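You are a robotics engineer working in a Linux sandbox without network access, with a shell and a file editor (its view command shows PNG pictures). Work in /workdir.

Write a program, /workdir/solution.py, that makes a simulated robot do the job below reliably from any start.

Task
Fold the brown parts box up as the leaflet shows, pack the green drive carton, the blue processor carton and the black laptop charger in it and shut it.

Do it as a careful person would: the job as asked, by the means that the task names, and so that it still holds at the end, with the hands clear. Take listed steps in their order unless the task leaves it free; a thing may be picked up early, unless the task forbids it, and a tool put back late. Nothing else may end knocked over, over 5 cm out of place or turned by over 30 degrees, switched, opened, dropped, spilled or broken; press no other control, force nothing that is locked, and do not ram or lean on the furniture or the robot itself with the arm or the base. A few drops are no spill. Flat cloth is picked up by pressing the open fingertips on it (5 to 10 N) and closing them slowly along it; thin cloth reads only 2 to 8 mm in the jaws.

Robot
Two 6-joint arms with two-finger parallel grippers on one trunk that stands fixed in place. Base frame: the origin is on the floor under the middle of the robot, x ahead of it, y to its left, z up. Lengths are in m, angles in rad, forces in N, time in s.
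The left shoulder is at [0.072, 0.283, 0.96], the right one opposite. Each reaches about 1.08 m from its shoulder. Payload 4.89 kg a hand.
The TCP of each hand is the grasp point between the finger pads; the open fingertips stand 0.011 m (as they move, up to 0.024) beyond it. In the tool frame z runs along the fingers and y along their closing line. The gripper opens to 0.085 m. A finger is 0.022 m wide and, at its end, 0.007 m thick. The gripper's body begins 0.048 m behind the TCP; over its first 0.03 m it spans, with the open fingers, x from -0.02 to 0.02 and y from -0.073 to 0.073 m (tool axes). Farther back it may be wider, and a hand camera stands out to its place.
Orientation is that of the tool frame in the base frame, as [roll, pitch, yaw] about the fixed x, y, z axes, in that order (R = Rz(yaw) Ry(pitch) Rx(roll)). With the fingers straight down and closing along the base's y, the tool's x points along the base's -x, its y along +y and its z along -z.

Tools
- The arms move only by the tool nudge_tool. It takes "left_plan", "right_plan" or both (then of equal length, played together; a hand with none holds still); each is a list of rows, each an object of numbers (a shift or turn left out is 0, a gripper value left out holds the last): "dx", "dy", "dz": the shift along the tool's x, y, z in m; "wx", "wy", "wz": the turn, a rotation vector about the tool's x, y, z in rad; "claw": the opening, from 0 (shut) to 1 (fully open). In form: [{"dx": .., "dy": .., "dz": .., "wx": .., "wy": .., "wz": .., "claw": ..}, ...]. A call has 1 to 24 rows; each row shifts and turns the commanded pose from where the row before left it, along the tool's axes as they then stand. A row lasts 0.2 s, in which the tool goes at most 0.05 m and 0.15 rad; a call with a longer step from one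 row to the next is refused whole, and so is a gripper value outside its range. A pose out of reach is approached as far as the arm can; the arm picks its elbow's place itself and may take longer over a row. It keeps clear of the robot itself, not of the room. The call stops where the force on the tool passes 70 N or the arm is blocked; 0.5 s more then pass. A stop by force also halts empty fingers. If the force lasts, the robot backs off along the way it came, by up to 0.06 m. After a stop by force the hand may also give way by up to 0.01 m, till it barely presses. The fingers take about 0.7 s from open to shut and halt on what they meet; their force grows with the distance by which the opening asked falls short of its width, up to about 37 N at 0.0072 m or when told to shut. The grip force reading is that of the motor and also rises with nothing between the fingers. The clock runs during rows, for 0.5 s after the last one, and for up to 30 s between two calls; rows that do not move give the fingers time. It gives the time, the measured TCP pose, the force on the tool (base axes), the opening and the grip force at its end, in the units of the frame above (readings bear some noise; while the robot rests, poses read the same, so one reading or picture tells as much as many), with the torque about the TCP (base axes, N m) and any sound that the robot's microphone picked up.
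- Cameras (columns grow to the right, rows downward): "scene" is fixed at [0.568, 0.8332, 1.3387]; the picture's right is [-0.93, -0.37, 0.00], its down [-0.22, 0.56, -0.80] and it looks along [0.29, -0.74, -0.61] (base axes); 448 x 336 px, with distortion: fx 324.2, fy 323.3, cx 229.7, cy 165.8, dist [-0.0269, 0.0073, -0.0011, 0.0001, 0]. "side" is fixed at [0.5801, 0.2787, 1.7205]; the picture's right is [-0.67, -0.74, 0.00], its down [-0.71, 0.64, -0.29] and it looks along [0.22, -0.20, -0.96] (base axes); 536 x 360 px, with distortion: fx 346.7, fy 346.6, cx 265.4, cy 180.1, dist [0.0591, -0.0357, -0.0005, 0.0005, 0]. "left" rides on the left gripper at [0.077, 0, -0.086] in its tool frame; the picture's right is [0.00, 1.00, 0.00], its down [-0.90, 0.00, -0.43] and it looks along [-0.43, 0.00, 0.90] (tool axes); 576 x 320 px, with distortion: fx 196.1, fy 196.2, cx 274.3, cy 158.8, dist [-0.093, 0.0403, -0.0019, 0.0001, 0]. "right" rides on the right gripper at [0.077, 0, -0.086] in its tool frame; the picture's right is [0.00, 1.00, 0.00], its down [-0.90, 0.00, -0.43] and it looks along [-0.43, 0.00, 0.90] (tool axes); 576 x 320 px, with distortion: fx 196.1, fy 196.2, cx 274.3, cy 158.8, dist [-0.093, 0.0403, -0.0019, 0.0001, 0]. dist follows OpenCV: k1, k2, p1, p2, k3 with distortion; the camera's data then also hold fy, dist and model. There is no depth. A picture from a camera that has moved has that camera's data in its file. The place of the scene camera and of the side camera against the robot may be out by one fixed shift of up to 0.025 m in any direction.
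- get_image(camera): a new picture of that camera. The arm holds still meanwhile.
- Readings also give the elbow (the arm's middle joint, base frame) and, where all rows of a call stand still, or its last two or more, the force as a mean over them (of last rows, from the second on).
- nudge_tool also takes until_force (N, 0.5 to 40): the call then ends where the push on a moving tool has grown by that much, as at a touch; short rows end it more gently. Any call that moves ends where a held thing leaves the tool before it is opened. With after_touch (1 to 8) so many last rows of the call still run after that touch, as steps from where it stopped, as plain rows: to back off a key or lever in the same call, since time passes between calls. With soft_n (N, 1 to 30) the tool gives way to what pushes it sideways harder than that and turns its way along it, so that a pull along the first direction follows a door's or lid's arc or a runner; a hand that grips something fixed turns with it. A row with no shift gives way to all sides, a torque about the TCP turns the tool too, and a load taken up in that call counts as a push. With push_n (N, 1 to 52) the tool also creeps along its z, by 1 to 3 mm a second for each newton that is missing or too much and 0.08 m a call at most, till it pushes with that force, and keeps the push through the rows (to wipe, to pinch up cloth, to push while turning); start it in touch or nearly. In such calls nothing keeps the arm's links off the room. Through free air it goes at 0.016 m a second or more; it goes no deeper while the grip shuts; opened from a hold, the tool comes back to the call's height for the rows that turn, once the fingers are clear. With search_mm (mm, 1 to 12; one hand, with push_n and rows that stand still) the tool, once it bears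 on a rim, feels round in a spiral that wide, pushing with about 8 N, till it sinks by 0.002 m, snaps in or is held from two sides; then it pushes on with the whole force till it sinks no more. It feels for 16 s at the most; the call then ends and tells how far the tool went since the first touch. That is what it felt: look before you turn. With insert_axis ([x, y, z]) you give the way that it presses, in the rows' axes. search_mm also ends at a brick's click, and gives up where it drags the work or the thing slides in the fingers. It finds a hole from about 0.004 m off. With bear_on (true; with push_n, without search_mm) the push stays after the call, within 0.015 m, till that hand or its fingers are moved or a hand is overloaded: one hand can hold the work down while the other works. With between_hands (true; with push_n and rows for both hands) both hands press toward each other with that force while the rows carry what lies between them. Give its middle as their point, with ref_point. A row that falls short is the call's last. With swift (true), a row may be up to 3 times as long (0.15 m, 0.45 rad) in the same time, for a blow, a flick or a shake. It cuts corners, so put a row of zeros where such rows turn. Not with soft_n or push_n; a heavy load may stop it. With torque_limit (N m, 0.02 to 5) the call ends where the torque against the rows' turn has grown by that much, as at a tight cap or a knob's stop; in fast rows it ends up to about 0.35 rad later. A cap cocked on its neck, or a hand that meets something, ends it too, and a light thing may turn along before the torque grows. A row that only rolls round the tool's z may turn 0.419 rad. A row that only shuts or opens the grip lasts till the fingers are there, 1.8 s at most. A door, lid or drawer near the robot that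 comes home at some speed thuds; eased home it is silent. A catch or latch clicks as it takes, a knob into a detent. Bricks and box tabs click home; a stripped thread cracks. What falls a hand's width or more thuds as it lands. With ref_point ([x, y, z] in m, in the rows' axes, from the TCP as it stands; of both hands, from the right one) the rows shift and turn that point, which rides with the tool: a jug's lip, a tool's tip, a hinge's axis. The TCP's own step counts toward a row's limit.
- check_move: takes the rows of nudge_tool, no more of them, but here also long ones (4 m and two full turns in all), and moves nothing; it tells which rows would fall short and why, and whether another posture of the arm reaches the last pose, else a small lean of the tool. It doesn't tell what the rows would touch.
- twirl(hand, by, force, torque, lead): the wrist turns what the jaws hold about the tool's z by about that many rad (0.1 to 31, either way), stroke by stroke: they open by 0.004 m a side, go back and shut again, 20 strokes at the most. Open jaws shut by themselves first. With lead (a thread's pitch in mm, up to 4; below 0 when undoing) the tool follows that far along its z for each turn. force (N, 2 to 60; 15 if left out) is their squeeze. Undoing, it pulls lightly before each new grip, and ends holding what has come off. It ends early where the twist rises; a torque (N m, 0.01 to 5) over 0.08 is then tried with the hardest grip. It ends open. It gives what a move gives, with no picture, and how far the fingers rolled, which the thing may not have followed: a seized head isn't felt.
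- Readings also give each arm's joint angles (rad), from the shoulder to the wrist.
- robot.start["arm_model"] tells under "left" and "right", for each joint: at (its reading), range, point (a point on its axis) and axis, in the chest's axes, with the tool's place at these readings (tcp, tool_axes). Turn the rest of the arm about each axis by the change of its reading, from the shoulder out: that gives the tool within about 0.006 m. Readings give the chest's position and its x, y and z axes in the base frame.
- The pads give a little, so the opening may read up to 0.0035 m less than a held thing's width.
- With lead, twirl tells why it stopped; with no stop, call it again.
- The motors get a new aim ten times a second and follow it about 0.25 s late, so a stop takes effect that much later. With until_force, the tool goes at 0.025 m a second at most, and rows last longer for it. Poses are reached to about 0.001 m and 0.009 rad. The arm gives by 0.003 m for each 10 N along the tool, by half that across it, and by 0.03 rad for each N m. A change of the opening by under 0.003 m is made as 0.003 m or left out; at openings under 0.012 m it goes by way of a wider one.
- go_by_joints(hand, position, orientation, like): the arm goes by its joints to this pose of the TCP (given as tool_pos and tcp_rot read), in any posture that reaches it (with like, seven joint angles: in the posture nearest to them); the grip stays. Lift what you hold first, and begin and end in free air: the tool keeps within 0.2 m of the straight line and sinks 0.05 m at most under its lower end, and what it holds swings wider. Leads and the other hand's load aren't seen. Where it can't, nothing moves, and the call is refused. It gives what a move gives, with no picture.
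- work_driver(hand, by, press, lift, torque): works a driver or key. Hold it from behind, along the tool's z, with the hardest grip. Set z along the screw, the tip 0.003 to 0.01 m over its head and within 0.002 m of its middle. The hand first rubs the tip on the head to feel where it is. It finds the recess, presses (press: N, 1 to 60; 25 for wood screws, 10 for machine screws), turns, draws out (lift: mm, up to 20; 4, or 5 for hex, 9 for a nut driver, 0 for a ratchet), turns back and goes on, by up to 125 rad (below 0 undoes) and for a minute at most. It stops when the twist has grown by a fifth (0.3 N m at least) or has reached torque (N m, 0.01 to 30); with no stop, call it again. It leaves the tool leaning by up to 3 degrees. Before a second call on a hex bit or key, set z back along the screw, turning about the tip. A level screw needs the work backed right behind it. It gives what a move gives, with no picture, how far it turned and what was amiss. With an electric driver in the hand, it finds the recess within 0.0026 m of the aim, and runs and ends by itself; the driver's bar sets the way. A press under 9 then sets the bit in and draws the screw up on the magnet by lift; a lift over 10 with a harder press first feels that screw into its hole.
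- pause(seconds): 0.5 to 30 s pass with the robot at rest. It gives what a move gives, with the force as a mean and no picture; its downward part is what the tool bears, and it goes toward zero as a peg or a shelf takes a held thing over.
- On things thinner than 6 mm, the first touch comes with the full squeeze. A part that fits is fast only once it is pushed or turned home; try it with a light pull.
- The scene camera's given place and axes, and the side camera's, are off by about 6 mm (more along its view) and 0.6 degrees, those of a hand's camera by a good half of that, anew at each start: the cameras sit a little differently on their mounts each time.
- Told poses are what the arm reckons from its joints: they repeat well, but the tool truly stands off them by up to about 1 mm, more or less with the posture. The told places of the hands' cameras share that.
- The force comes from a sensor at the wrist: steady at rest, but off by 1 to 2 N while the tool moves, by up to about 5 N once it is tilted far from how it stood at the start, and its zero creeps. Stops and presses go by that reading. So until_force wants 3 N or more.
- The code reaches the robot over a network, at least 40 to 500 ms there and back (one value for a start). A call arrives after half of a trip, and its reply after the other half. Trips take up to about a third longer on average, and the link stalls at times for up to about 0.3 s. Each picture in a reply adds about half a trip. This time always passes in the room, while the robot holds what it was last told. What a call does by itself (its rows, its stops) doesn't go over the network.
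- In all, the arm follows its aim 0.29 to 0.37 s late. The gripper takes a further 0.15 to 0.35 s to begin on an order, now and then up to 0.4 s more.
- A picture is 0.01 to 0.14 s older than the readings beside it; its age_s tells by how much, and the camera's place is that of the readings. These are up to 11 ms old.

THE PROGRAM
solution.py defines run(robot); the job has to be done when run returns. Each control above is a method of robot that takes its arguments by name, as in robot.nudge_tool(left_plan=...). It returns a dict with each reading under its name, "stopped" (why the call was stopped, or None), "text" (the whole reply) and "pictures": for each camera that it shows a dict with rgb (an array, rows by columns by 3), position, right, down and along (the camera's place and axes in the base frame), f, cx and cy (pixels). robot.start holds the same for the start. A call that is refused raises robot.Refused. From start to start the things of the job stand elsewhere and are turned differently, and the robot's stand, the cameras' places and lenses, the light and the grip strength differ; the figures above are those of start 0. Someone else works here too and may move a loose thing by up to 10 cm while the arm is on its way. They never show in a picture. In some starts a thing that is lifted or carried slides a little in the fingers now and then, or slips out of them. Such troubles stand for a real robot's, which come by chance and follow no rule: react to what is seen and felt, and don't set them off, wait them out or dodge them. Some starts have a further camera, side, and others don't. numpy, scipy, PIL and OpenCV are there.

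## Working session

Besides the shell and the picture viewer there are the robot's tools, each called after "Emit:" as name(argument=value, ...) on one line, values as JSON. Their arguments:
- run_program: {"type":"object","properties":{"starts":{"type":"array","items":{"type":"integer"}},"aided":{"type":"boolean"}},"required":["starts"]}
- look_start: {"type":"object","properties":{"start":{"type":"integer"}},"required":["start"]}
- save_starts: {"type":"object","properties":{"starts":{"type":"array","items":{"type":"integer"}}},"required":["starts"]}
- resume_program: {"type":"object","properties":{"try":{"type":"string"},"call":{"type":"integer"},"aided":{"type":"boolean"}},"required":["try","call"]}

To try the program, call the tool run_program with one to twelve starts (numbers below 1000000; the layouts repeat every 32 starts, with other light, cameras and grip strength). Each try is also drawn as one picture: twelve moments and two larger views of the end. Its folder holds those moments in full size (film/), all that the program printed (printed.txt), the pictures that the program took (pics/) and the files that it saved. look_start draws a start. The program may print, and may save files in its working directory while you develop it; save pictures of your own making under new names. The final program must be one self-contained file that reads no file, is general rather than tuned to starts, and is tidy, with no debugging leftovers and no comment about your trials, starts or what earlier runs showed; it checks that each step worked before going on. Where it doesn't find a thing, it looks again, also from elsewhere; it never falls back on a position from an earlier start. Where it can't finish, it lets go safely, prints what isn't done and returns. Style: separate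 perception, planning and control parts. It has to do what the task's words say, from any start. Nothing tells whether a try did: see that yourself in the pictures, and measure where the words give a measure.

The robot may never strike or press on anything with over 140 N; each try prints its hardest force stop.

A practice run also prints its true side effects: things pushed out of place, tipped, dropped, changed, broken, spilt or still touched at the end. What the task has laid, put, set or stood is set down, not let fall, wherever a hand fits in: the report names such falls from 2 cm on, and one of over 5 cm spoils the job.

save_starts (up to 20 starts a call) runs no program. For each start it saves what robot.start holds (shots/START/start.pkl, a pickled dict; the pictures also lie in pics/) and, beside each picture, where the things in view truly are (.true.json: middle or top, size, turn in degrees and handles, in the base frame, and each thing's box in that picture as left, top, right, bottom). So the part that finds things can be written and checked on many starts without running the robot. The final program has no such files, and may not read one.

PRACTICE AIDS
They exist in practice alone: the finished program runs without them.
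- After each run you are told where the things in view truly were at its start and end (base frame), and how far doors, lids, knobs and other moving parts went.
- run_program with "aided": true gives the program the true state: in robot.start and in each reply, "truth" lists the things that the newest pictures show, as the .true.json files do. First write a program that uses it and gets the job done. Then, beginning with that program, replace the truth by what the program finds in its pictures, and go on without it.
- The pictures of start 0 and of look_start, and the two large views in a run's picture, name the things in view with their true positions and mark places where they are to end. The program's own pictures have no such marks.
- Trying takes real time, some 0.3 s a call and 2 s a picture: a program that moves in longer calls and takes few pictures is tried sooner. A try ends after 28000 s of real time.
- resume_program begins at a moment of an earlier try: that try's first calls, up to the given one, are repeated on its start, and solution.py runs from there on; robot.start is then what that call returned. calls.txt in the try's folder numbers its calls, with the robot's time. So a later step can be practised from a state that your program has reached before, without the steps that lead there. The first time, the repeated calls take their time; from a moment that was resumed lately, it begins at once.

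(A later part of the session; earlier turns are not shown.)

```bash
cd /workdir && ls dev dev/src runs && cat dev/src/1_shapes.py
```

```text
dev:
cols.py
e.py
last
lay.py
rect.py
show.py
src
t_survey.py
xlib.py

dev/src:
1_shapes.py
2_perception.py
3_planning.py
4_control.py

runs:
003_start0
004_start0
005_start0
006_start0
007_start0
008_start0
009_start9
010_start9
011_start9
012_start9
013_start9
014_start9
015_start9
016_start9
017_start9
018_start9
019_start9
020_start9
021_start9
022_start9
023_start9
024_start9
025_start9
026_start9
"""Fold the parts box, pack the two cartons and the charger in it and shut it.

The file has five parts: shapes, perception, planning, control and the job.
Lengths are in mm, angles in degrees and forces in N, except at the robot's interface.

The box's frame lies on the bench under the middle of its floor, with y toward the lid.
The bench's frame lies at its near right corner, with x away from the robot.
"""
import itertools
import re
from collections import namedtuple

import cv2
import numpy as np
from scipy.optimize import least_squares
from scipy.spatial.transform import Rotation

# ======================================================================================
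# Shapes
# ======================================================================================

X, Y, UP = np.eye(3)


class Setback(Exception):
    """A step did not work out."""


def about(axis, angle):
    return Rotation.from_rotvec(np.radians(angle) * np.asarray(axis, float)).as_matrix()


def wrap(angle, period=360.0):
    return (angle + period / 2) % period - period / 2


def spoke(out, angle):
    """The level direction `out`, raised by `angle`."""
    return np.cos(np.radians(angle)) * out + np.sin(np.radians(angle)) * UP


def rectangle(x0, x1, y0, y1):
    return [(x0, y0), (x1, y0), (x1, y1), (x0, y1)]


def along_outline(corners, spacing):
    """Evenly spread points (z = 0) on a polygon's edges, and the edges' directions there."""
    corners = np.c_[np.array(corners, float), np.zeros(len(corners))]
    points, directions = [], []
    for start, end in zip(corners, np.roll(corners, -1, axis=0)):
        length = np.linalg.norm(end - start)
        count = int(np.ceil(length / spacing))
        points.append(start + np.outer((np.arange(count) + 0.5) / count, end - start))
        directions.append(np.tile((end - start) / length, (count, 1)))
    return np.vstack(points), np.vstack(directions)


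class Frame(namedtuple('Frame', 'x y z yaw')):
    """A level frame, given in the robot's base frame."""

    @property
    def origin(self):
        return np.array(self[:3])

    @property
    def turn(self):
        return about(UP, self.yaw)

    def world(self, points):
        return np.asarray(points, float) @ self.turn.T + self.origin

    def local(self, points):
        return (np.asarray(points, float) - self.origin) @ self.turn

    def child(self, x, y, yaw=0.0, z=0.0):
        """The frame that lies at this place in this frame."""
        return Frame(*self.world([x, y, z]), self.yaw + yaw)

    def place_of(self, other):
        """x, y and yaw of another frame in this one."""
        return np.append(self.local(other.origin)[:2], wrap(other.yaw - self.yaw))


BASE = Frame(0.0, 0.0, 0.0, 0.0)

# The blank. Hinges lie in the middle of the card's thickness.
CARD = 3.0
HALF_WIDTH, HALF_DEPTH, WALL = 91.5, 76.5, 51.0
EAR_HINGE, WALL_TOP, LID, LID_HALF_WIDTH, TUCK = 73.1, 7.0, 143.0, 87.0, 42.0
LID_HINGE = HALF_DEPTH + WALL
FLAP_HINGE = LID_HINGE + LID
NEAR, FAR = -1, 1

Panel = namedtuple('Panel', 'parent hinge out corners')


def make_panels():
    def across(parent, hinge, end, half_width, end_half_width):
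        corners = [(-half_width, hinge), (half_width, hinge), (end_half_width, end), (-end_half_width, end)]
        return Panel(parent, hinge * Y, np.sign(hinge) * Y, corners)

    roll = LID_HINGE + WALL_TOP
    panels = {
        'floor': Panel(None, None, None, rectangle(-HALF_WIDTH, HALF_WIDTH, -HALF_DEPTH, HALF_DEPTH)),
        'front': across('floor', -HALF_DEPTH, -LID_HINGE, HALF_WIDTH, HALF_WIDTH),
        'top': across('front', -LID_HINGE, -roll, 88.5, 88.5),
        'inner': across('top', -roll, -184.0, 88.5, 86.0),
        'back': across('floor', HALF_DEPTH, LID_HINGE, HALF_WIDTH, HALF_WIDTH),
        'lid': across('back', LID_HINGE, FLAP_HINGE, LID_HALF_WIDTH, LID_HALF_WIDTH),
        'flap': across('lid', FLAP_HINGE, FLAP_HINGE + TUCK, 82.0, 71.0),
    }
    wing = [(87, 133), (100, 140), (115, 157), (129, 181), (129, 248), (87, 264)]
    for name, side in (('near', NEAR), ('far', FAR)):
        def mirrored(corners):
            return [(side * x, y) for x, y in corners]

        wall = rectangle(HALF_WIDTH, HALF_WIDTH + WALL, -EAR_HINGE, EAR_HINGE)
        panels[name + ' side'] = Panel('floor', side * HALF_WIDTH * X, side * X, mirrored(wall))
        panels[name + ' wing'] = Panel('lid', side * LID_HALF_WIDTH * X, side * X, mirrored(wing))
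        panels[name + ' tab'] = Panel('inner', -184.0 * Y, -Y, mirrored(rectangle(33, 67, -187, -184)))
        for place, end, tip in (('front', -1, 133.0), ('back', 1, 131.0)):
            ear = [(94.5, EAR_HINGE), (141, EAR_HINGE), (141, tip - 20), (131, tip), (94.5, tip)]
            panels[f'{name} {place} ear'] = Panel(name + ' side', end * EAR_HINGE * Y, end * Y,
                                                  mirrored([(x, end * y) for x, y in ear]))
    return panels


PANELS = make_panels()
BLANK_MIDDLE = 63.0


def folded(name, bends, points):
    """Where points of a panel of the flat blank are once the hinges are bent by `bends`."""
    while PANELS[name].parent:
        panel = PANELS[name]
        if bends.get(name):
            pivot = panel.hinge + CARD / 2 * UP
            points = (points - pivot) @ about(np.cross(panel.out, UP), bends[name]).T + pivot
        name = panel.parent
    return points


def slab(corners, height):
    """The corners of a polygon that is drawn up to a height."""
    return np.array([(x, y, z) for z in (0.0, height) for x, y in corners], float)


class Thing(namedtuple('Thing', 'name colour length width height grip squeeze grip_height berth')):
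    """A thing to pack. It is gripped over its `grip` side, which then lies along the box's x."""

    @property
    def corners(self):
        return rectangle(-self.length / 2, self.length / 2, -self.width / 2, self.width / 2)


THINGS = (
    Thing('green drive carton', 'green', 100.0, 40.0, 18.0, 40.0, 2.5, 6.0, (-42.0, 2.0)),
    Thing('blue processor carton', 'blue', 55.0, 55.0, 20.0, 55.0, 2.5, 7.0, (30.0, 30.0)),
    Thing('black laptop charger', 'black', 72.0, 44.0, 26.0, 72.0, 6.0, 11.0, (28.0, -28.0)),
)
```

```bash
cd /workdir && cat dev/src/2_perception.py
```

```text
# ======================================================================================
# Perception
# ======================================================================================

BENCH_HEIGHT = 740.0        # first guess; the height is then felt with the fingertips
CELL = 4.0                  # of the plan view
CARD_BLUE_TO_RED = 0.66     # of card, against the bench's white
MOUNT_SPREAD = np.array([3.0] * 3 + [np.radians(0.4)] * 3)

# Edge points of the box that were found in a view: the panel and flat place of each,
# where it was seen, the edge's normal in the picture and how much it counts.
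Marks = namedtuple('Marks', 'view panel flat seen normal weight')
BoxFit = namedtuple('BoxFit', 'frame bends marks')


def sample(image, pixels):
    pixels = np.asarray(pixels, np.float32)
    flat = pixels.reshape(-1, pixels.shape[-2], 2)
    values = cv2.remap(image, flat, None, cv2.INTER_LINEAR, borderMode=cv2.BORDER_CONSTANT)
    return values.reshape(pixels.shape[:-1] + image.shape[2:])


def draw_hulls(shape, point_sets, scale=1.0):
    """A mask of the convex hulls of sets of pixels."""
    mask = np.zeros((int(shape[0] * scale), int(shape[1] * scale)), np.uint8)
    for pixels in point_sets:
        pixels = np.clip((pixels + 0.5) * scale - 0.5, -8000, 8000)
        cv2.fillConvexPoly(mask, cv2.convexHull(np.int32(np.round(pixels * 16))), 1, shift=4)
    return mask


def disc(radius):
    return cv2.getStructuringElement(cv2.MORPH_ELLIPSE, (2 * radius + 1, 2 * radius + 1))


class View:
    """A hand camera's picture. `mount` is how far that camera sits off its told place."""

    def __init__(self, picture, mount, tcp, turn, gap):
        self.picture, self.mount = picture, mount
        self.place = 1000 * np.array(picture['position'])
        self.axes = np.array([picture['right'], picture['down'], picture['along']], float)
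        rgb = np.asarray(picture['rgb'], np.float32) + 4
        self.shape = rgb.shape[:2]
        self.free = 1 - np.float32(cv2.dilate(self.hand_mask(tcp, turn, gap), disc(4)))
        self.free[:2] = self.free[-2:] = self.free[:, :2] = self.free[:, -2:] = 0
        self.rgb = rgb / self.bench_white(rgb)
        self.uncard = self.rgb[..., 2] - CARD_BLUE_TO_RED * self.rgb[..., 0]
        red, green, blue = np.moveaxis(np.log(cv2.GaussianBlur(self.rgb, (0, 0), 0.7)), -1, 0)
        bright, warm, leafy = (red + green + blue) / 3, red - blue, green - (red + blue) / 2
        self.colours = {
            'bench': (bright > -0.36) & (warm > -0.13) & (warm < 0.2) & (abs(leafy) < 0.07),
            'card': (warm > 0.27) & (bright > -1.3) & (leafy < 0.16),
            'green': (leafy > 0.13 + np.maximum(warm, 0) / 2) & (bright > -1.9),
            'blue': (warm < -0.27) & (leafy < 0.13),
            'black': (bright < -1.05) & (warm > -0.27) & (leafy < 0.25),
        }

    def hand_mask(self, tcp, turn, gap):
        half = gap / 2
        tips = [(x, side * (half + 9), 27) for x in (-12, 12) for side in (-1, 1)]
        roots = [(x, side * (half + 32), -28) for x in (-15, 15) for side in (-1, 1)]
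        knuckles = [(x, side * 75, -68) for x in (-21, 21) for side in (-1, 1)]
        return draw_hulls(self.shape, [self.project(tcp + np.array(tips + roots + knuckles) @ turn.T)])

    def bench_white(self, rgb):
        """The colour of the bench top: that of the brightest wide patch at the bench's height."""
        x, y = np.meshgrid(np.arange(540.0, 980.0, 6), np.arange(-360.0, 700.0, 6))
        pixels = self.project(np.dstack([x, y, np.full_like(x, BENCH_HEIGHT)]))
        colours = sample(cv2.blur(rgb, (5, 5)), pixels)[sample(self.free, pixels) > 0.99]
        if len(colours) < 100:
            colours = rgb.reshape(-1, 3)
        return np.median(colours[colours[:, 2] >= np.percentile(colours[:, 2], 88)], axis=0)

    def project(self, points, mount=None):
        mount = self.mount if mount is None else mount
        local = (points - self.place) @ self.axes.T - mount[:3]
        local = local @ Rotation.from_rotvec(mount[3:]).as_matrix()
        depth = np.maximum(local[..., 2], 1.0)
        x, y = np.clip(local[..., 0] / depth, -3, 3), np.clip(local[..., 1] / depth, -3, 3)
        lens = self.picture
        k1, k2, p1, p2, k3 = lens.get('dist', (0.0,) * 5)
        r2 = x * x + y * y
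        radial = 1 + r2 * (k1 + r2 * (k2 + r2 * k3))
        u = x * radial + 2 * p1 * x * y + p2 * (r2 + 2 * x * x)
        v = y * radial + 2 * p2 * x * y + p1 * (r2 + 2 * y * y)
        return np.stack([lens['f'] * u + lens['cx'], lens.get('fy', lens['f']) * v + lens['cy']], -1)

    def shows(self, colour, points):
        """For each point: 1 where it has this colour, -1 where it has not, 0 where it isn't in view."""
        pixels = self.project(points)
        return (2 * sample(np.float32(self.colours[colour]), pixels) - 1) * (sample(self.free, pixels) > 0.99)

    def normals(self, points, directions):
        """The pixels of points on edges, and the edges' normals in the picture."""
        pixels = self.project(points)
        along = self.project(points + directions) - pixels
        along /= np.maximum(np.linalg.norm(along, axis=1, keepdims=True), 1e-9)
        return pixels, along[:, ::-1] * [1, -1]

    def find_steps(self, signal, pixels, normals, reach):
        """Searches along each normal for where `signal` steps up.

        Gives the pixel, the step's height (0 where there is none) and the level below it.
        """
        spans = np.arange(-reach - 3, reach + 3.1, 0.5)
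        lines = pixels[:, None] + spans[:, None] * normals[:, None]
        aside = normals[:, None, ::-1] * [1, -1]
        profile = np.mean([sample(signal, lines + k * aside) for k in (-1.5, 0, 1.5)], axis=0)
        windows = np.lib.stride_tricks.sliding_window_view(profile, 13, axis=1)
        free = np.lib.stride_tricks.sliding_window_view(sample(self.free, lines), 13, axis=1).min(2) > 0.99
        slope = (windows[..., 7:10].mean(2) - windows[..., 3:6].mean(2)) * free
        rows, best = np.arange(len(pixels)), np.argmax(slope * (1 - 0.4 * abs(spans[6:-6]) / reach), axis=1)
        window = windows[rows, best]
        low, high = window[:, :3].mean(1), window[:, -3:].mean(1)
        height = np.where(free[rows, best], np.maximum(high - low, 0), 0)
        share = np.clip((window[:, 2:-2] - low[:, None]) / np.maximum(height, 1e-3)[:, None], 0, 1)
        offset = spans[6:-6][best] + 0.5 * (4.5 - share.sum(1))
        return pixels + offset[:, None] * normals, height, low


def plan_grid(frame, x_span, y_span, z=0.0):
    x, y = np.meshgrid(np.arange(*x_span, CELL), np.arange(*y_span, CELL), indexing='ij')
    return frame.world(np.dstack([x, y, np.full_like(x, z)]))


def match_shape(evidence, polygons, yaws):
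    """The best match of a flat shape in a plan view: share of the full score, row, column, yaw."""
    half = int(max(np.linalg.norm(corners, axis=1).max() for corners in polygons) / CELL) + 5
    padded = np.pad(np.float32(evidence), half)
    best = (-np.inf, 0, 0, 0.0)
    for yaw in yaws:
        turned = [(np.array(corners) @ about(UP, yaw)[:2, :2].T)[:, ::-1] / CELL + half for corners in polygons]
        shape = draw_hulls((2 * half + 1,) * 2, turned)
        kernel = 2 * np.float32(shape) - cv2.dilate(shape, disc(3))
        score = cv2.matchTemplate(padded, kernel, cv2.TM_CCORR) / abs(kernel).sum()
        row, column = np.unravel_index(np.argmax(score), score.shape)
        best = max(best, (score[row, column], row, column, yaw))
    return best


def find_bench(views, height):
    """The frame of the bench's near right corner."""
    def first_rise(grid, axis):
        blue = np.concatenate([np.where(view.shows('card', grid) < -0.9, sample(view.rgb[..., 2], view.project(grid)), 0)
                               for view in views], axis=1 - axis)
        lines = [line[line > 0] for line in np.moveaxis(blue, axis, 0)]
        profile = [np.percentile(line, 70) if len(line) > 12 else np.nan for line in lines]
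        windows = np.lib.stride_tricks.sliding_window_view(profile, 8)
        rise = np.nan_to_num((windows[:, 5:].mean(1) - windows[:, :3].mean(1)) * (windows[:, 5:].mean(1) > 0.7))
        if rise.max() < 0.12:
            raise Setback("the bench's edges aren't in view")
        return np.take(grid, np.argmax(rise) + 4, axis)[0, axis] - CELL / 2

    level = Frame(0.0, 0.0, height, 0.0)
    near = first_rise(plan_grid(level, (440, 760), (-150, 600)), 0)
    right = first_rise(plan_grid(level, (near + 8, near + 160), (-480, 20)), 1)
    return fit_bench(views, Frame(near, right, height, 0.0))


def fit_bench(views, bench):
    near = np.outer(np.arange(20.0, 800.0, 8), Y)
    right = np.outer(np.arange(20.0, 320.0, 8), X)
    edge = np.vstack([near, right])
    inward = np.vstack([np.tile(X, (len(near), 1)), np.tile(Y, (len(right), 1))])
    for reach in (8, 3):
        found = []
        for view in views:
            points = bench.world(edge)
            pixels, normals = view.normals(points, np.cross(inward, UP) @ bench.turn.T)
            normals *= np.sign(np.sum((view.project(bench.world(edge + inward)) - pixels) * normals, 1))[:, None]
            seen, height, low = view.find_steps(view.rgb[..., 2], pixels, normals, reach)
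            from_above = (bench.local(view.place) - edge) * inward @ np.ones(3) > 0
            keep = (height > 0.12) & (low + height > 0.65)
            found.append((view, edge[keep], seen[keep], normals[keep], np.where(from_above, 1.0, 0.3)[keep]))

        def misfit(step):
            return np.concatenate([weight * np.sum((view.project(bench.child(*step).world(points)) - seen) * normals, 1)
                                   for view, points, seen, normals, weight in found] + [step / 100])

        bench = bench.child(*least_squares(misfit, np.zeros(3), loss='cauchy', f_scale=0.5).x)
    return bench


def find_blank(views, bench):
    """The flat blank, wherever it lies on the bench."""
    grid = plan_grid(bench, (-120, 520), (-40, 900), CARD)
    evidence = np.clip(sum(view.shows('card', grid) for view in views), -1, 1) * (bench.local(grid)[..., 0] > 0)
    polygons = [np.array(panel.corners) - [0, BLANK_MIDDLE] for panel in PANELS.values()]
    score, row, column, yaw = match_shape(evidence, polygons, np.arange(0.0, 360.0, 3))
    if score < 0.45:
        raise Setback("the flat box isn't in view")
    middle = Frame(*grid[row, column, :2], bench.z, bench.yaw + yaw)
    return fit_box(views, middle.child(0, -BLANK_MIDDLE), {})


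def box_hulls(view, frame, bends, names=PANELS):
    return [view.project(frame.world(folded(name, bends, slab(PANELS[name].corners, CARD)))) for name in names]


def mark_outline(view, frame, bends, reach):
    """Finds the box's outline in a view, near where it is expected."""
    names, flats, points, directions, hulls = [], [], [], [], []
    for name, panel in PANELS.items():
        edge, along = along_outline(panel.corners, 5.0)
        flat, along = np.vstack([edge, edge + CARD * UP]), np.vstack([along, along])
        placed = frame.world(folded(name, bends, flat))
        names += [name] * len(flat)
        flats.append(flat)
        points.append(placed)
        directions.append(frame.world(folded(name, bends, flat + along)) - placed)
        hulls.append(view.project(placed))
    hulls = [np.vstack(pair) for pair in zip(hulls, box_hulls(view, frame, bends))]
    pixels, normals = view.normals(np.vstack(points), np.vstack(directions))
    mask = np.float32(draw_hulls(view.shape, hulls, 4))

    def covered(offset):
        return sample(mask, (pixels + offset * normals + 0.5) * 4 - 0.5) > 0.5

    normals *= np.where(covered(0.5), -1, 1)[:, None]
    outer = covered(-0.5) & covered(-2.5) & ~covered(0.5) & ~covered(2) & ~covered(4)
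    outer &= sample(view.free, pixels) > 0.99
    if not outer.any():
        return Marks(view, np.array([], str), np.zeros((0, 3)), np.zeros((0, 2)), np.zeros((0, 2)), np.zeros(0))
    seen, height, low = view.find_steps(view.uncard, pixels[outer], normals[outer], reach)
    weight = np.where((height > 0.06) & (low < 0.09), np.minimum(height / 0.25, 1), 0)
    return Marks(view, np.array(names)[outer], np.vstack(flats)[outer], seen, normals[outer], weight)


def mark_errors(marks, frame, bends, mount=None):
    """By how many pixels the box, so placed and bent, misses each mark."""
    points = marks.flat.copy()
    for name in set(marks.panel):
        points[marks.panel == name] = folded(name, bends, marks.flat[marks.panel == name])
    return np.sum((marks.view.project(frame.world(points), mount) - marks.seen) * marks.normal, 1)


def fit_box(views, frame, bends, loose=()):
    """Fits the box's place, and the bends of the `loose` hinges, to its outline in the views."""
    for reach in (10, 6, 3, 2):
        marks = [mark_outline(view, frame, bends, reach) for view in views]

        def state(step):
            return frame.child(*step[:3]), {**bends, **{name: bends[name] + by for name, by in zip(loose, step[3:])}}

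        def misfit(step):
            return np.concatenate([each.weight * mark_errors(each, *state(step)) for each in marks] + [step / 30])

        frame, bends = state(least_squares(misfit, np.zeros(3 + len(loose)), loss='cauchy', f_scale=reach / 4,
                                           max_nfev=15).x)
    return BoxFit(frame, bends, marks)


def support(fit, names=PANELS):
    """The share of these panels' outline that is seen where the fit has it, and the number of points tried."""
    hits = np.concatenate([((each.weight > 0) & (abs(mark_errors(each, fit.frame, fit.bends)) < 1.3))
                           [np.isin(each.panel, list(names))] for each in fit.marks])
    return (hits.mean() if len(hits) else 0.0), len(hits)


def calibrate(groups, mounts):
    """Corrects the cameras' `mounts` from groups of views, each of the flat blank at rest in one place."""
    sides = list(mounts)
    frames = [frame for frame, _ in groups]
    for reach in (6, 3, 2):
        marks = [[mark_outline(view, frame, {}, reach) for view in views] for frame, (_, views) in zip(frames, groups)]

        def state(values):
            trial = {id(mounts[side]): values[6 * i:6 * i + 6] * MOUNT_SPREAD for i, side in enumerate(sides)}
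            steps = values[6 * len(sides):].reshape(-1, 3)
            return trial, [frame.child(*step) for frame, step in zip(frames, steps)]

        def misfit(values):
            trial, placed = state(values)
            return np.concatenate([each.weight * mark_errors(each, frame, {}, trial[id(each.view.mount)])
                                   for frame, group in zip(placed, marks) for each in group]
                                  + [values[:6 * len(sides)] / 2])

        start = np.concatenate([mounts[side] / MOUNT_SPREAD for side in sides] + [np.zeros(3 * len(frames))])
        trial, frames = state(least_squares(misfit, start, loss='soft_l1', f_scale=0.4, max_nfev=25).x)
        for mount in mounts.values():
            mount[:] = trial[id(mount)]
    return frames


def find_thing(views, thing, area, x_span, y_span):
    """The frame of a thing that stands in this part of `area`, or None."""
    grid = plan_grid(area, x_span, y_span, thing.height * 0.75)
    yaws = np.arange(0.0, 90.0 if thing.length == thing.width else 180.0, 10)
    found = []
    for view in views:
        mask = cv2.morphologyEx(np.uint8(view.colours[thing.colour]), cv2.MORPH_CLOSE, disc(4))
        evidence = (2 * np.float32(mask) - 1) * view.free
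        score, row, column, yaw = match_shape(sample(evidence, view.project(grid)), [thing.corners], yaws)
        if score > 0.25:
            found.append(fit_thing(view, thing, evidence, Frame(*grid[row, column, :2], area.z, area.yaw + yaw)))
    quality, frame = max(found, default=(0.0, None))
    return frame if quality > 0.6 else None


def fit_thing(view, thing, evidence, frame):
    """Moves a block until its outline covers the most evidence. Gives the fit's quality and the frame."""
    block = slab(thing.corners, thing.height)
    pixels = view.project(frame.world(block))
    corner = np.floor(pixels.min(0)) - 16
    width, height = np.int32(np.minimum(np.ptp(pixels, axis=0), 300) + 32)
    patch = np.dstack(np.meshgrid((np.arange(3 * width) - 1) / 3, (np.arange(3 * height) - 1) / 3)) + corner
    patch = sample(evidence, patch)

    def cover(trial):
        return draw_hulls((height, width), [view.project(trial.world(block)) - corner], 3)

    for step in (4.0, 2.0, 1.0, 0.5):
        for _ in range(8):
            moves = [np.zeros(3)] + [sign * step * axis for axis in np.eye(3) for sign in (-1, 1)]
            best = int(np.argmax([np.sum(patch * cover(frame.child(*move))) for move in moves]))
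            if best == 0:
                break
            frame = frame.child(*moves[best])
    inside = cover(frame)
    rim = cv2.dilate(inside, disc(12)) - inside
    return np.sum(patch * inside) / max(inside.sum(), 1) - np.sum(np.maximum(patch, 0) * rim) / max(rim.sum(), 1), frame


class Clearance:
    """How far places on the bench are from whatever stands there, other than the blank."""

    X_SPAN, Y_SPAN = (-320, 520), (-120, 1000)

    def __init__(self, views, bench, blank, things):
        grid = plan_grid(bench, self.X_SPAN, self.Y_SPAN)
        places = bench.local(grid)
        free = np.any([view.shows('bench', grid) > 0.5 for view in views], axis=0) & (places[..., 1] > 0)
        free |= places[..., 0] < 2 * CELL
        free |= cv2.dilate(self.footprint(bench, blank, [panel.corners for panel in PANELS.values()]), disc(2)) > 0
        taken = cv2.morphologyEx(np.uint8(~free), cv2.MORPH_OPEN, disc(2))
        for thing, frame in things.items():
            taken |= self.footprint(bench, frame, [thing.corners])
        self.distance = CELL * (cv2.distanceTransform(1 - taken, cv2.DIST_L2, 5)
                                - cv2.distanceTransform(taken, cv2.DIST_L2, 5))

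    def pixels(self, places):
        return (places[..., 1::-1] - [self.Y_SPAN[0], self.X_SPAN[0]]) / CELL

    def footprint(self, bench, frame, polygons):
        shape = (np.ptp(self.X_SPAN) / CELL, np.ptp(self.Y_SPAN) / CELL)
        return draw_hulls(shape, [self.pixels(bench.local(frame.world(slab(corners, 0)))) for corners in polygons])

    def at(self, places):
        """The clearance at places in the bench's frame; below 0 inside an obstacle."""
        return sample(self.distance, self.pixels(places))
```

```bash
cd /workdir && cat dev/src/3_planning.py dev/src/4_control.py
```

```text
# ======================================================================================
# Planning
# ======================================================================================

FULL_GAP = 85.0
FLANK = 11.0                # half a finger's width
CAMERA = np.array([77.0, 0.0, -86.0])
SHELF = (215.0, -25.0)      # the shelf fills what lies beyond this x and right of this y of the bench
OVERHANG_PLACE = 58.0       # the box's middle from the bench's edge: its near side then hangs over

# A waypoint: the point between the fingertips' ends, the hand's attitude, the opening,
# and by how much less than that opening is asked of the fingers.
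Way = namedtuple('Way', 'tip turn gap squeeze', defaults=(0.0, 0.0))
Grasp = namedtuple('Grasp', 'frame gap')


def attitude(yaw=0.0, lean=0.0, toward=0.0):
    """Fingers down, turned by `yaw`; the hand's back then leans toward the bearing `toward`.

    At yaw 0 the camera is on the robot's side and the fingers close along y.
    """
    return about(about(UP, toward) @ Y, lean) @ about(UP, yaw) @ np.diag([-1.0, 1.0, -1.0])


def tip_reach(gap):
    """How far the fingertips stand beyond the TCP: they swing back as they open."""
    return np.sqrt(57.5 ** 2 - (gap / 2 - 5.6) ** 2) - 33.5


def tool_pose(frame, way):
    turn = frame.turn @ way.turn
    return frame.world(way.tip) - tip_reach(way.gap) * turn[:, 2], turn


class Arm:
    """Where an arm's links go for a pose of its tool."""

    def __init__(self, model, chest):
        points = 1000 * (np.array(model['point']) + chest)
        across, roll = np.array(model['axis'][1]), np.array(model['axis'][6])
        self.shoulder = points[0]
        self.offset = (points[5] - points[0]) @ across
        self.upper = np.linalg.norm(np.cross(points[3] - points[1], across))
        self.fore = np.linalg.norm(np.cross(points[4] - points[3], across))
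        self.wrist = np.linalg.norm(np.cross(points[6] - points[5], roll))
        self.hand = abs((1000 * (np.array(model['tcp']) + chest) - points[5]) @ roll)

    def posture(self, tcp, turn):
        """The stretch that the arm has to spare, its wrist's roll, and balls (middle, radius) round its links."""
        middle = tcp - self.hand * turn[:, 2]
        reach = middle - self.shoulder
        bearing = np.arctan2(reach[1], reach[0]) - np.arcsin(self.offset / np.hypot(*reach[:2]))
        across = np.array([-np.sin(bearing), np.cos(bearing), 0.0])
        back = np.cross(across, turn[:, 2])
        back /= np.linalg.norm(back)
        fore_end = middle + self.wrist * back - self.offset * across
        spare = self.upper + self.fore - np.linalg.norm(fore_end - self.shoulder)
        roll = np.degrees(np.arccos(np.clip(back @ turn[:, 0], -1, 1)))
        balls = [(fore_end, 72), (middle + self.wrist * back, 60), (middle, 60), (tcp + turn @ CAMERA, 32),
                 (tcp - 120 * turn[:, 2], 45)] + [(tcp + turn @ [0, side * 60, -62], 22) for side in (-1, 1)]
        balls += [(fore_end + share * (self.shoulder - fore_end), 50) for share in (0.08, 0.16, 0.24)]
        return spare, roll, balls

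    def leeway(self, bench, frame, ways):
        """How far the arm stays from its limits and from the shelf at the worst of these waypoints."""
        margins = []
        for way in ways:
            spare, roll, balls = self.posture(*tool_pose(frame, way))
            margins += [spare - 3, 165 - roll]
            for middle, radius in balls:
                x, y, _ = bench.local(middle)
                margins.append(np.hypot(max(SHELF[0] - x, 0), max(y - SHELF[1], 0)) - radius - 10)
        return min(margins)


def outline_of(polygons, spacing=14.0):
    return np.vstack([along_outline(corners, spacing)[0] for corners in polygons])[:, :2]


def placed(points, places):
    """Flat points, moved to each of the places (x, y, yaw)."""
    places = np.asarray(places, float)
    turned = (points[:, 0] + 1j * points[:, 1]) * np.exp(1j * np.radians(places[..., 2:]))
    return np.stack([turned.real, turned.imag], -1) + places[..., None, :2]


def choose_place(clearance, bench, polygons, wanted_y):
    """A place at the bench's edge where this outline is free, near the base frame's `wanted_y`."""
    places = np.array([(OVERHANG_PLACE, y, 0.0) for y in np.arange(200.0, 600.0, 2)])
    room = clearance.at(placed(outline_of(polygons), places)).min(1)
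    best = np.argmax(np.minimum(room, 22) - 0.03 * abs(places[:, 1] + bench.y - wanted_y))
    if room[best] < -8:
        raise Setback("there is no room for the box at the bench's edge")
    return places[best]


def folding_place(clearance, bench):
    """Where the flat blank is folded, with room for the fingers beside it."""
    fingers = rectangle(-180, 180, -135, 135)
    return choose_place(clearance, bench, [panel.corners for panel in PANELS.values()] + [fingers], 160.0)


def packing_place(clearance, bench):
    """Where the tray gets its lid and is packed, with room for the fingers at both ends."""
    return choose_place(clearance, bench, [rectangle(-100, 100, -112, 340), rectangle(-165, 165, 190, 270)], 110.0)


def plan_slide(clearance, start, goal):
    """Places (x, y, yaw) by which the blank slides from start to goal past the obstacles, in short turns."""
    def shifted(places, by):
        return np.concatenate([placed(np.array([[0.0, by]]), places)[..., 0, :], places[..., 2:]], -1)

    start, goal = shifted(np.array(start), BLANK_MIDDLE), shifted(np.array(goal), BLANK_MIDDLE)
    goal[2] = start[2] + wrap(goal[2] - start[2])
    outline = outline_of([panel.corners for name, panel in PANELS.items() if name != 'floor'], 25.0) - [0, BLANK_MIDDLE]
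    weights = np.array([1.0, 1.0, 2.5])

    def cost(routes):
        legs = np.diff(routes, axis=1)
        places = routes[:, :-1, None] + legs[:, :, None] * np.linspace(0.02, 0.98, 14)[:, None]
        points = placed(outline, places)
        room = clearance.at(points.reshape(-1, len(outline), 2)).min(1).reshape(places.shape[:3])
        room = np.minimum(room, places[..., 0] - 30)
        length = np.linalg.norm(legs * weights, axis=2)
        return np.sum(length * np.mean(1 + (np.maximum(20 - room, 0) / 6) ** 3, axis=2), axis=1)

    random = np.random.default_rng(0)
    route = np.linspace(start, goal, 4)
    for spread in (70, 50, 35, 25, 15, 10):
        routes = np.tile(route, (300, 1, 1))
        routes[1:, 1:3] += random.normal(size=(299, 2, 3)) * [spread, spread, spread * (0.1 + abs(goal - start)[2] / 200)]
        route = routes[np.argmin(cost(routes))]
    stops = [start]
    for corner in route[1:]:
        pieces = int(abs(corner - stops[-1])[2] // 30) + 1
        stops += list(np.linspace(stops[-1], corner, pieces + 1)[1:])
    return shifted(np.array(stops), -BLANK_MIDDLE)


def slide_fingers(places):
    """Two points of the blank, left and right of its middle, that stay on the bench at all these places."""
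    yaw = np.mean([places[0][2], places[-1][2]])
    polygons = [np.float32(panel.corners) for panel in PANELS.values()]
    ring = np.array([spoke(X, angle)[[0, 2]] for angle in range(0, 360, 45)]) * 22

    def usable(point):
        on_card = all(any(cv2.pointPolygonTest(corners, tuple(map(float, point + offset)), False) >= 0
                          for corners in polygons) for offset in ring)
        return on_card and placed(point[None], places)[:, 0, 0].min() > 25

    fingers = {}
    for side, sign in (('left', 1), ('right', -1)):
        options = [np.array([0, BLANK_MIDDLE]) + placed(np.array([[x, sign * y]]), [0, 0, -yaw])[0]
                   for y in (115, 100, 85) for x in (0, 25, -25, 50)]
        fingers[side] = next(filter(usable, options), None)
        if fingers[side] is None:
            raise Setback('the blank hangs too far over the edge')
    return fingers


def room_for(points, obstacles):
    """The least distance from the points to the obstacles, each a frame and a rectangle in it."""
    gaps = [np.inf]
    for frame, corners in obstacles:
        low, high = np.min(corners, axis=0), np.max(corners, axis=0)
        beyond = np.maximum(low - frame.local(points)[:, :2], frame.local(points)[:, :2] - high)
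        gaps.append(np.min(np.linalg.norm(np.maximum(beyond, 0), axis=1) + np.minimum(beyond.max(1), 0)))
    return min(gaps)


def plan_grasp(arm, bench, thing, frame, obstacles, margin=0.0):
    """The best upright grasp of the thing, or None."""
    first = 0.0 if thing.grip == thing.width else 90.0
    options = []
    for yaw in first + np.arange(0.0, 360.0, 90 if thing.length == thing.width else 180):
        hand = frame.child(0, 0, yaw)
        for gap in np.minimum(thing.grip + np.array([20.0, 11.0]), FULL_GAP):
            ways = [Way([0, 0, z], attitude(), gap) for z in (thing.grip_height, 85)]
            fingers = np.vstack([along_outline(rectangle(-FLANK, FLANK, side * gap / 2, side * (gap / 2 + 10)), 5.0)[0]
                                 for side in (-1, 1)])
            room = room_for(hand.world(fingers), obstacles)
            if room > 3 + margin and arm.leeway(bench, hand, ways) > margin:
                options.append((min(room, 10) + gap / 4 - abs(wrap(hand.yaw - bench.yaw - 60)) / 60, Grasp(hand, gap)))
    return max(options, default=(0, None))[1]


def plan_fetch(arm, bench, box, thing, frame, obstacles):
    """Where a fingertip can draw the thing so that it can be grasped, and the hand's attitude; or None."""
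    start = bench.place_of(frame)
    outline = along_outline(thing.corners, 10.0)[0]
    least = min(room_for(frame.world(outline), obstacles) - 1.0, 6.0)
    spots = np.array(list(itertools.product(np.arange(55.0, 330.0, 15), np.arange(60.0, 480.0, 15))))
    spots = spots[np.argsort(np.linalg.norm(spots - start[:2], axis=1))]
    for margin, spot in itertools.product((18.0, 6.0), spots):
        goal = bench.child(*spot, start[2])
        if box.local(goal.origin)[1] > 0 or room_for(goal.world(outline), obstacles) < margin:
            continue
        path = [bench.child(*place, start[2]) for place in np.linspace(start[:2], spot, 12)]
        if plan_grasp(arm, bench, thing, goal, obstacles, margin) is None:
            continue
        if room_for(np.vstack([stop.world(outline) for stop in path]), obstacles) < least:
            continue
        for lean, toward in itertools.product((15, 25, 35, 45, 52), (180, 150, 210)):
            turn = attitude(-90, lean, toward)
            ways = [Way([*place, thing.height + z], turn) for place in (start[:2], spot) for z in (0, 70)]
            if arm.leeway(bench, bench, ways) > 8:
                return goal, turn
    return None


# ======================================================================================
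# Control
# ======================================================================================

SIDES = ('left', 'right')
ROWS_A_CALL = 24
STIFFNESS = 2.5             # N per mm by which a pressing hand is commanded on


class Slipped(Setback):
    """What the hand carried has left it."""


class Hands:
    """Moves the two hands through waypoints, and reads their forces and cameras."""

    def __init__(self, robot):
        self.robot, self.reply = robot, robot.start
        self.aim = {side: self.pose(side) for side in SIDES}
        self.zero = {side: np.zeros(3) for side in SIDES}
        self.mounts = {side: np.zeros(6) for side in SIDES}
        self.clicks = 0

    def pose(self, side):
        return (1000 * np.array(self.reply[side + '_tool_pos']),
                Rotation.from_euler('xyz', self.reply[side + '_tcp_rot']).as_matrix())

    def gap(self, side):
        return float(np.clip(1000 * self.reply[side + '_finger_gap'], 0, FULL_GAP))

    def way(self, side, frame):
        """Where the hand is, as a waypoint."""
        tcp, turn = self.pose(side)
        return Way(frame.local(tcp + tip_reach(self.gap(side)) * turn[:, 2]), frame.turn.T @ turn, self.gap(side))

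    def force(self, side, frame):
        """The force on the hand since it last hovered."""
        return (np.array(self.reply[side + '_contact_force']) - self.zero[side]) @ frame.turn

    def look(self, side):
        picture = self.robot.get_image(camera=side)['pictures'][side]
        return View(picture, self.mounts[side], *self.pose(side), self.gap(side))

    def wait(self, seconds):
        self.take(self.robot.pause(seconds=seconds))

    def take(self, reply):
        self.reply = reply
        self.clicks += sum(line.count('click') for line in reply['text'].splitlines() if 'heard' in line)

    def move(self, frame, left=None, right=None, step=40.0, settle=0, carrying=False, **options):
        """Takes the hands through waypoints, by at most `step` a row. Tells whether a touch ended it."""
        paths = {side: [ways] if isinstance(ways, Way) else list(ways)
                 for side, ways in zip(SIDES, (left, right)) if ways is not None}
        count = max(map(len, paths.values()))
        goals = [{side: (*tool_pose(frame, way), max(way.gap - way.squeeze, 0) / FULL_GAP)
                  for side, way in zip(paths, (ways[min(i, len(ways) - 1)] for ways in paths.values()))}
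                 for i in range(count)]
        goals += goals[-1:] * settle
        interruptions = 0
        while goals:
            goals = self.subdivide(goals, step)
            batch, goals = goals[:ROWS_A_CALL], goals[ROWS_A_CALL:]
            self.take(self.robot.nudge_tool(**{side + '_plan': self.rows(side, batch) for side in paths}, **options))
            stopped = self.reply['stopped']
            for side in paths:
                self.aim[side] = self.pose(side) if stopped else batch[-1][side][:2]
            short = [side for side in paths if any(f'{side} hand out of reach' in key for key in self.reply)]
            if short and not self.nearly_there(short, batch[-1]):
                raise Setback(f'the {short[0]} hand cannot reach there')
            if not stopped:
                continue
            if 'left the tool' in stopped and carrying:
                raise Slipped('the thing slipped out of the fingers')
            if 'left the tool' in stopped and interruptions < 4:
                row = re.search(r'row (\d+)', stopped)
                goals = batch[int(row.group(1)) - 1 if row else -1:] + goals
                interruptions += 1
            elif 'until_force' in options and 'as much as was asked' in stopped:
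                return True
            else:
                raise Setback(stopped)
        return False

    def nearly_there(self, sides, goal):
        for side in sides:
            self.aim[side] = self.pose(side)
        return all(np.linalg.norm(self.aim[side][0] - goal[side][0]) < 6 for side in sides)

    def subdivide(self, goals, step):
        """Puts poses between the goals, so that each is one row from the last."""
        last, poses = dict(self.aim), []
        for goal in goals:
            shift = {side: goal[side][0] - last[side][0] for side in goal}
            twist = {side: Rotation.from_matrix(last[side][1].T @ goal[side][1]).as_rotvec() for side in goal}
            count = int(np.ceil(max([1.0] + [np.linalg.norm(by) / step - 1e-6 for by in shift.values()]
                                    + [np.linalg.norm(by) / 0.14 - 1e-6 for by in twist.values()])))
            for share in np.arange(1, count + 1) / count:
                poses.append({side: (last[side][0] + share * shift[side],
                                     last[side][1] @ Rotation.from_rotvec(share * twist[side]).as_matrix(), goal[side][2])
                              for side in goal})
            last.update(goal)
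        return poses

    def rows(self, side, poses):
        (tcp, turn), rows = self.aim[side], []
        for pose in poses:
            values = [*turn.T @ (pose[side][0] - tcp) / 1000,
                      *Rotation.from_matrix(turn.T @ pose[side][1]).as_rotvec(), pose[side][2]]
            rows.append({key: round(float(value), 7)
                         for key, value in zip(('dx', 'dy', 'dz', 'wx', 'wy', 'wz', 'claw'), values)})
            tcp, turn = pose[side][:2]
        return rows

    def hover(self, frame, left=None, right=None, step=40.0):
        """Goes to rest in free air; there the commanded pose and the force's zero are read anew."""
        self.move(frame, left, right, step, settle=2)
        for side, ways in zip(SIDES, (left, right)):
            if ways is not None:
                self.aim[side] = self.pose(side)
                self.zero[side] = np.array(self.reply[side + '_contact_force'])

    def press(self, side, frame, way, direction, force, travel):
        """Shifts the hand from `way` along `direction` till it presses with `force`. Gives the shift."""
        shift = 0.0
        for _ in range(4):
            missing = force + self.force(side, frame) @ direction
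            wanted = float(np.clip(shift + missing / STIFFNESS, -travel, travel))
            if abs(missing) < 0.7 + 0.1 * force or wanted == shift:
                break
            shift = wanted
            self.move(frame, **{side: way._replace(tip=way.tip + shift * direction)}, step=2)
        return shift

    def hold(self, side, frame, tip, turn, force):
        """Bears down with the shut fingers, and stays so while the other hand works."""
        tip = np.array(tip, float)
        self.hover(frame, **{side: [Way(tip + 70 * UP, turn), Way(tip + 15 * UP, turn)]})
        self.move(frame, **{side: Way(tip, turn)}, step=8)
        eased = [Way(tip - by * X, turn) for by in (0, 0, 0, 0, 0, 1.3, 2.7, 4, 4, 4, 4)]
        self.move(frame, **{side: eased}, push_n=force, bear_on=True, insert_axis=[float(v) for v in turn.T @ -UP])
        if self.force(side, frame)[2] < 0.6 * force:
            raise Setback("the hand doesn't bear on the box")

    def rise(self, side, frame, height):
        """Goes straight up to this height."""
        self.aim[side] = self.pose(side)
        way = self.way(side, frame)
        top = way._replace(tip=np.append(way.tip[:2], max(height, way.tip[2] + 25)))
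        self.hover(frame, **{side: top})
```

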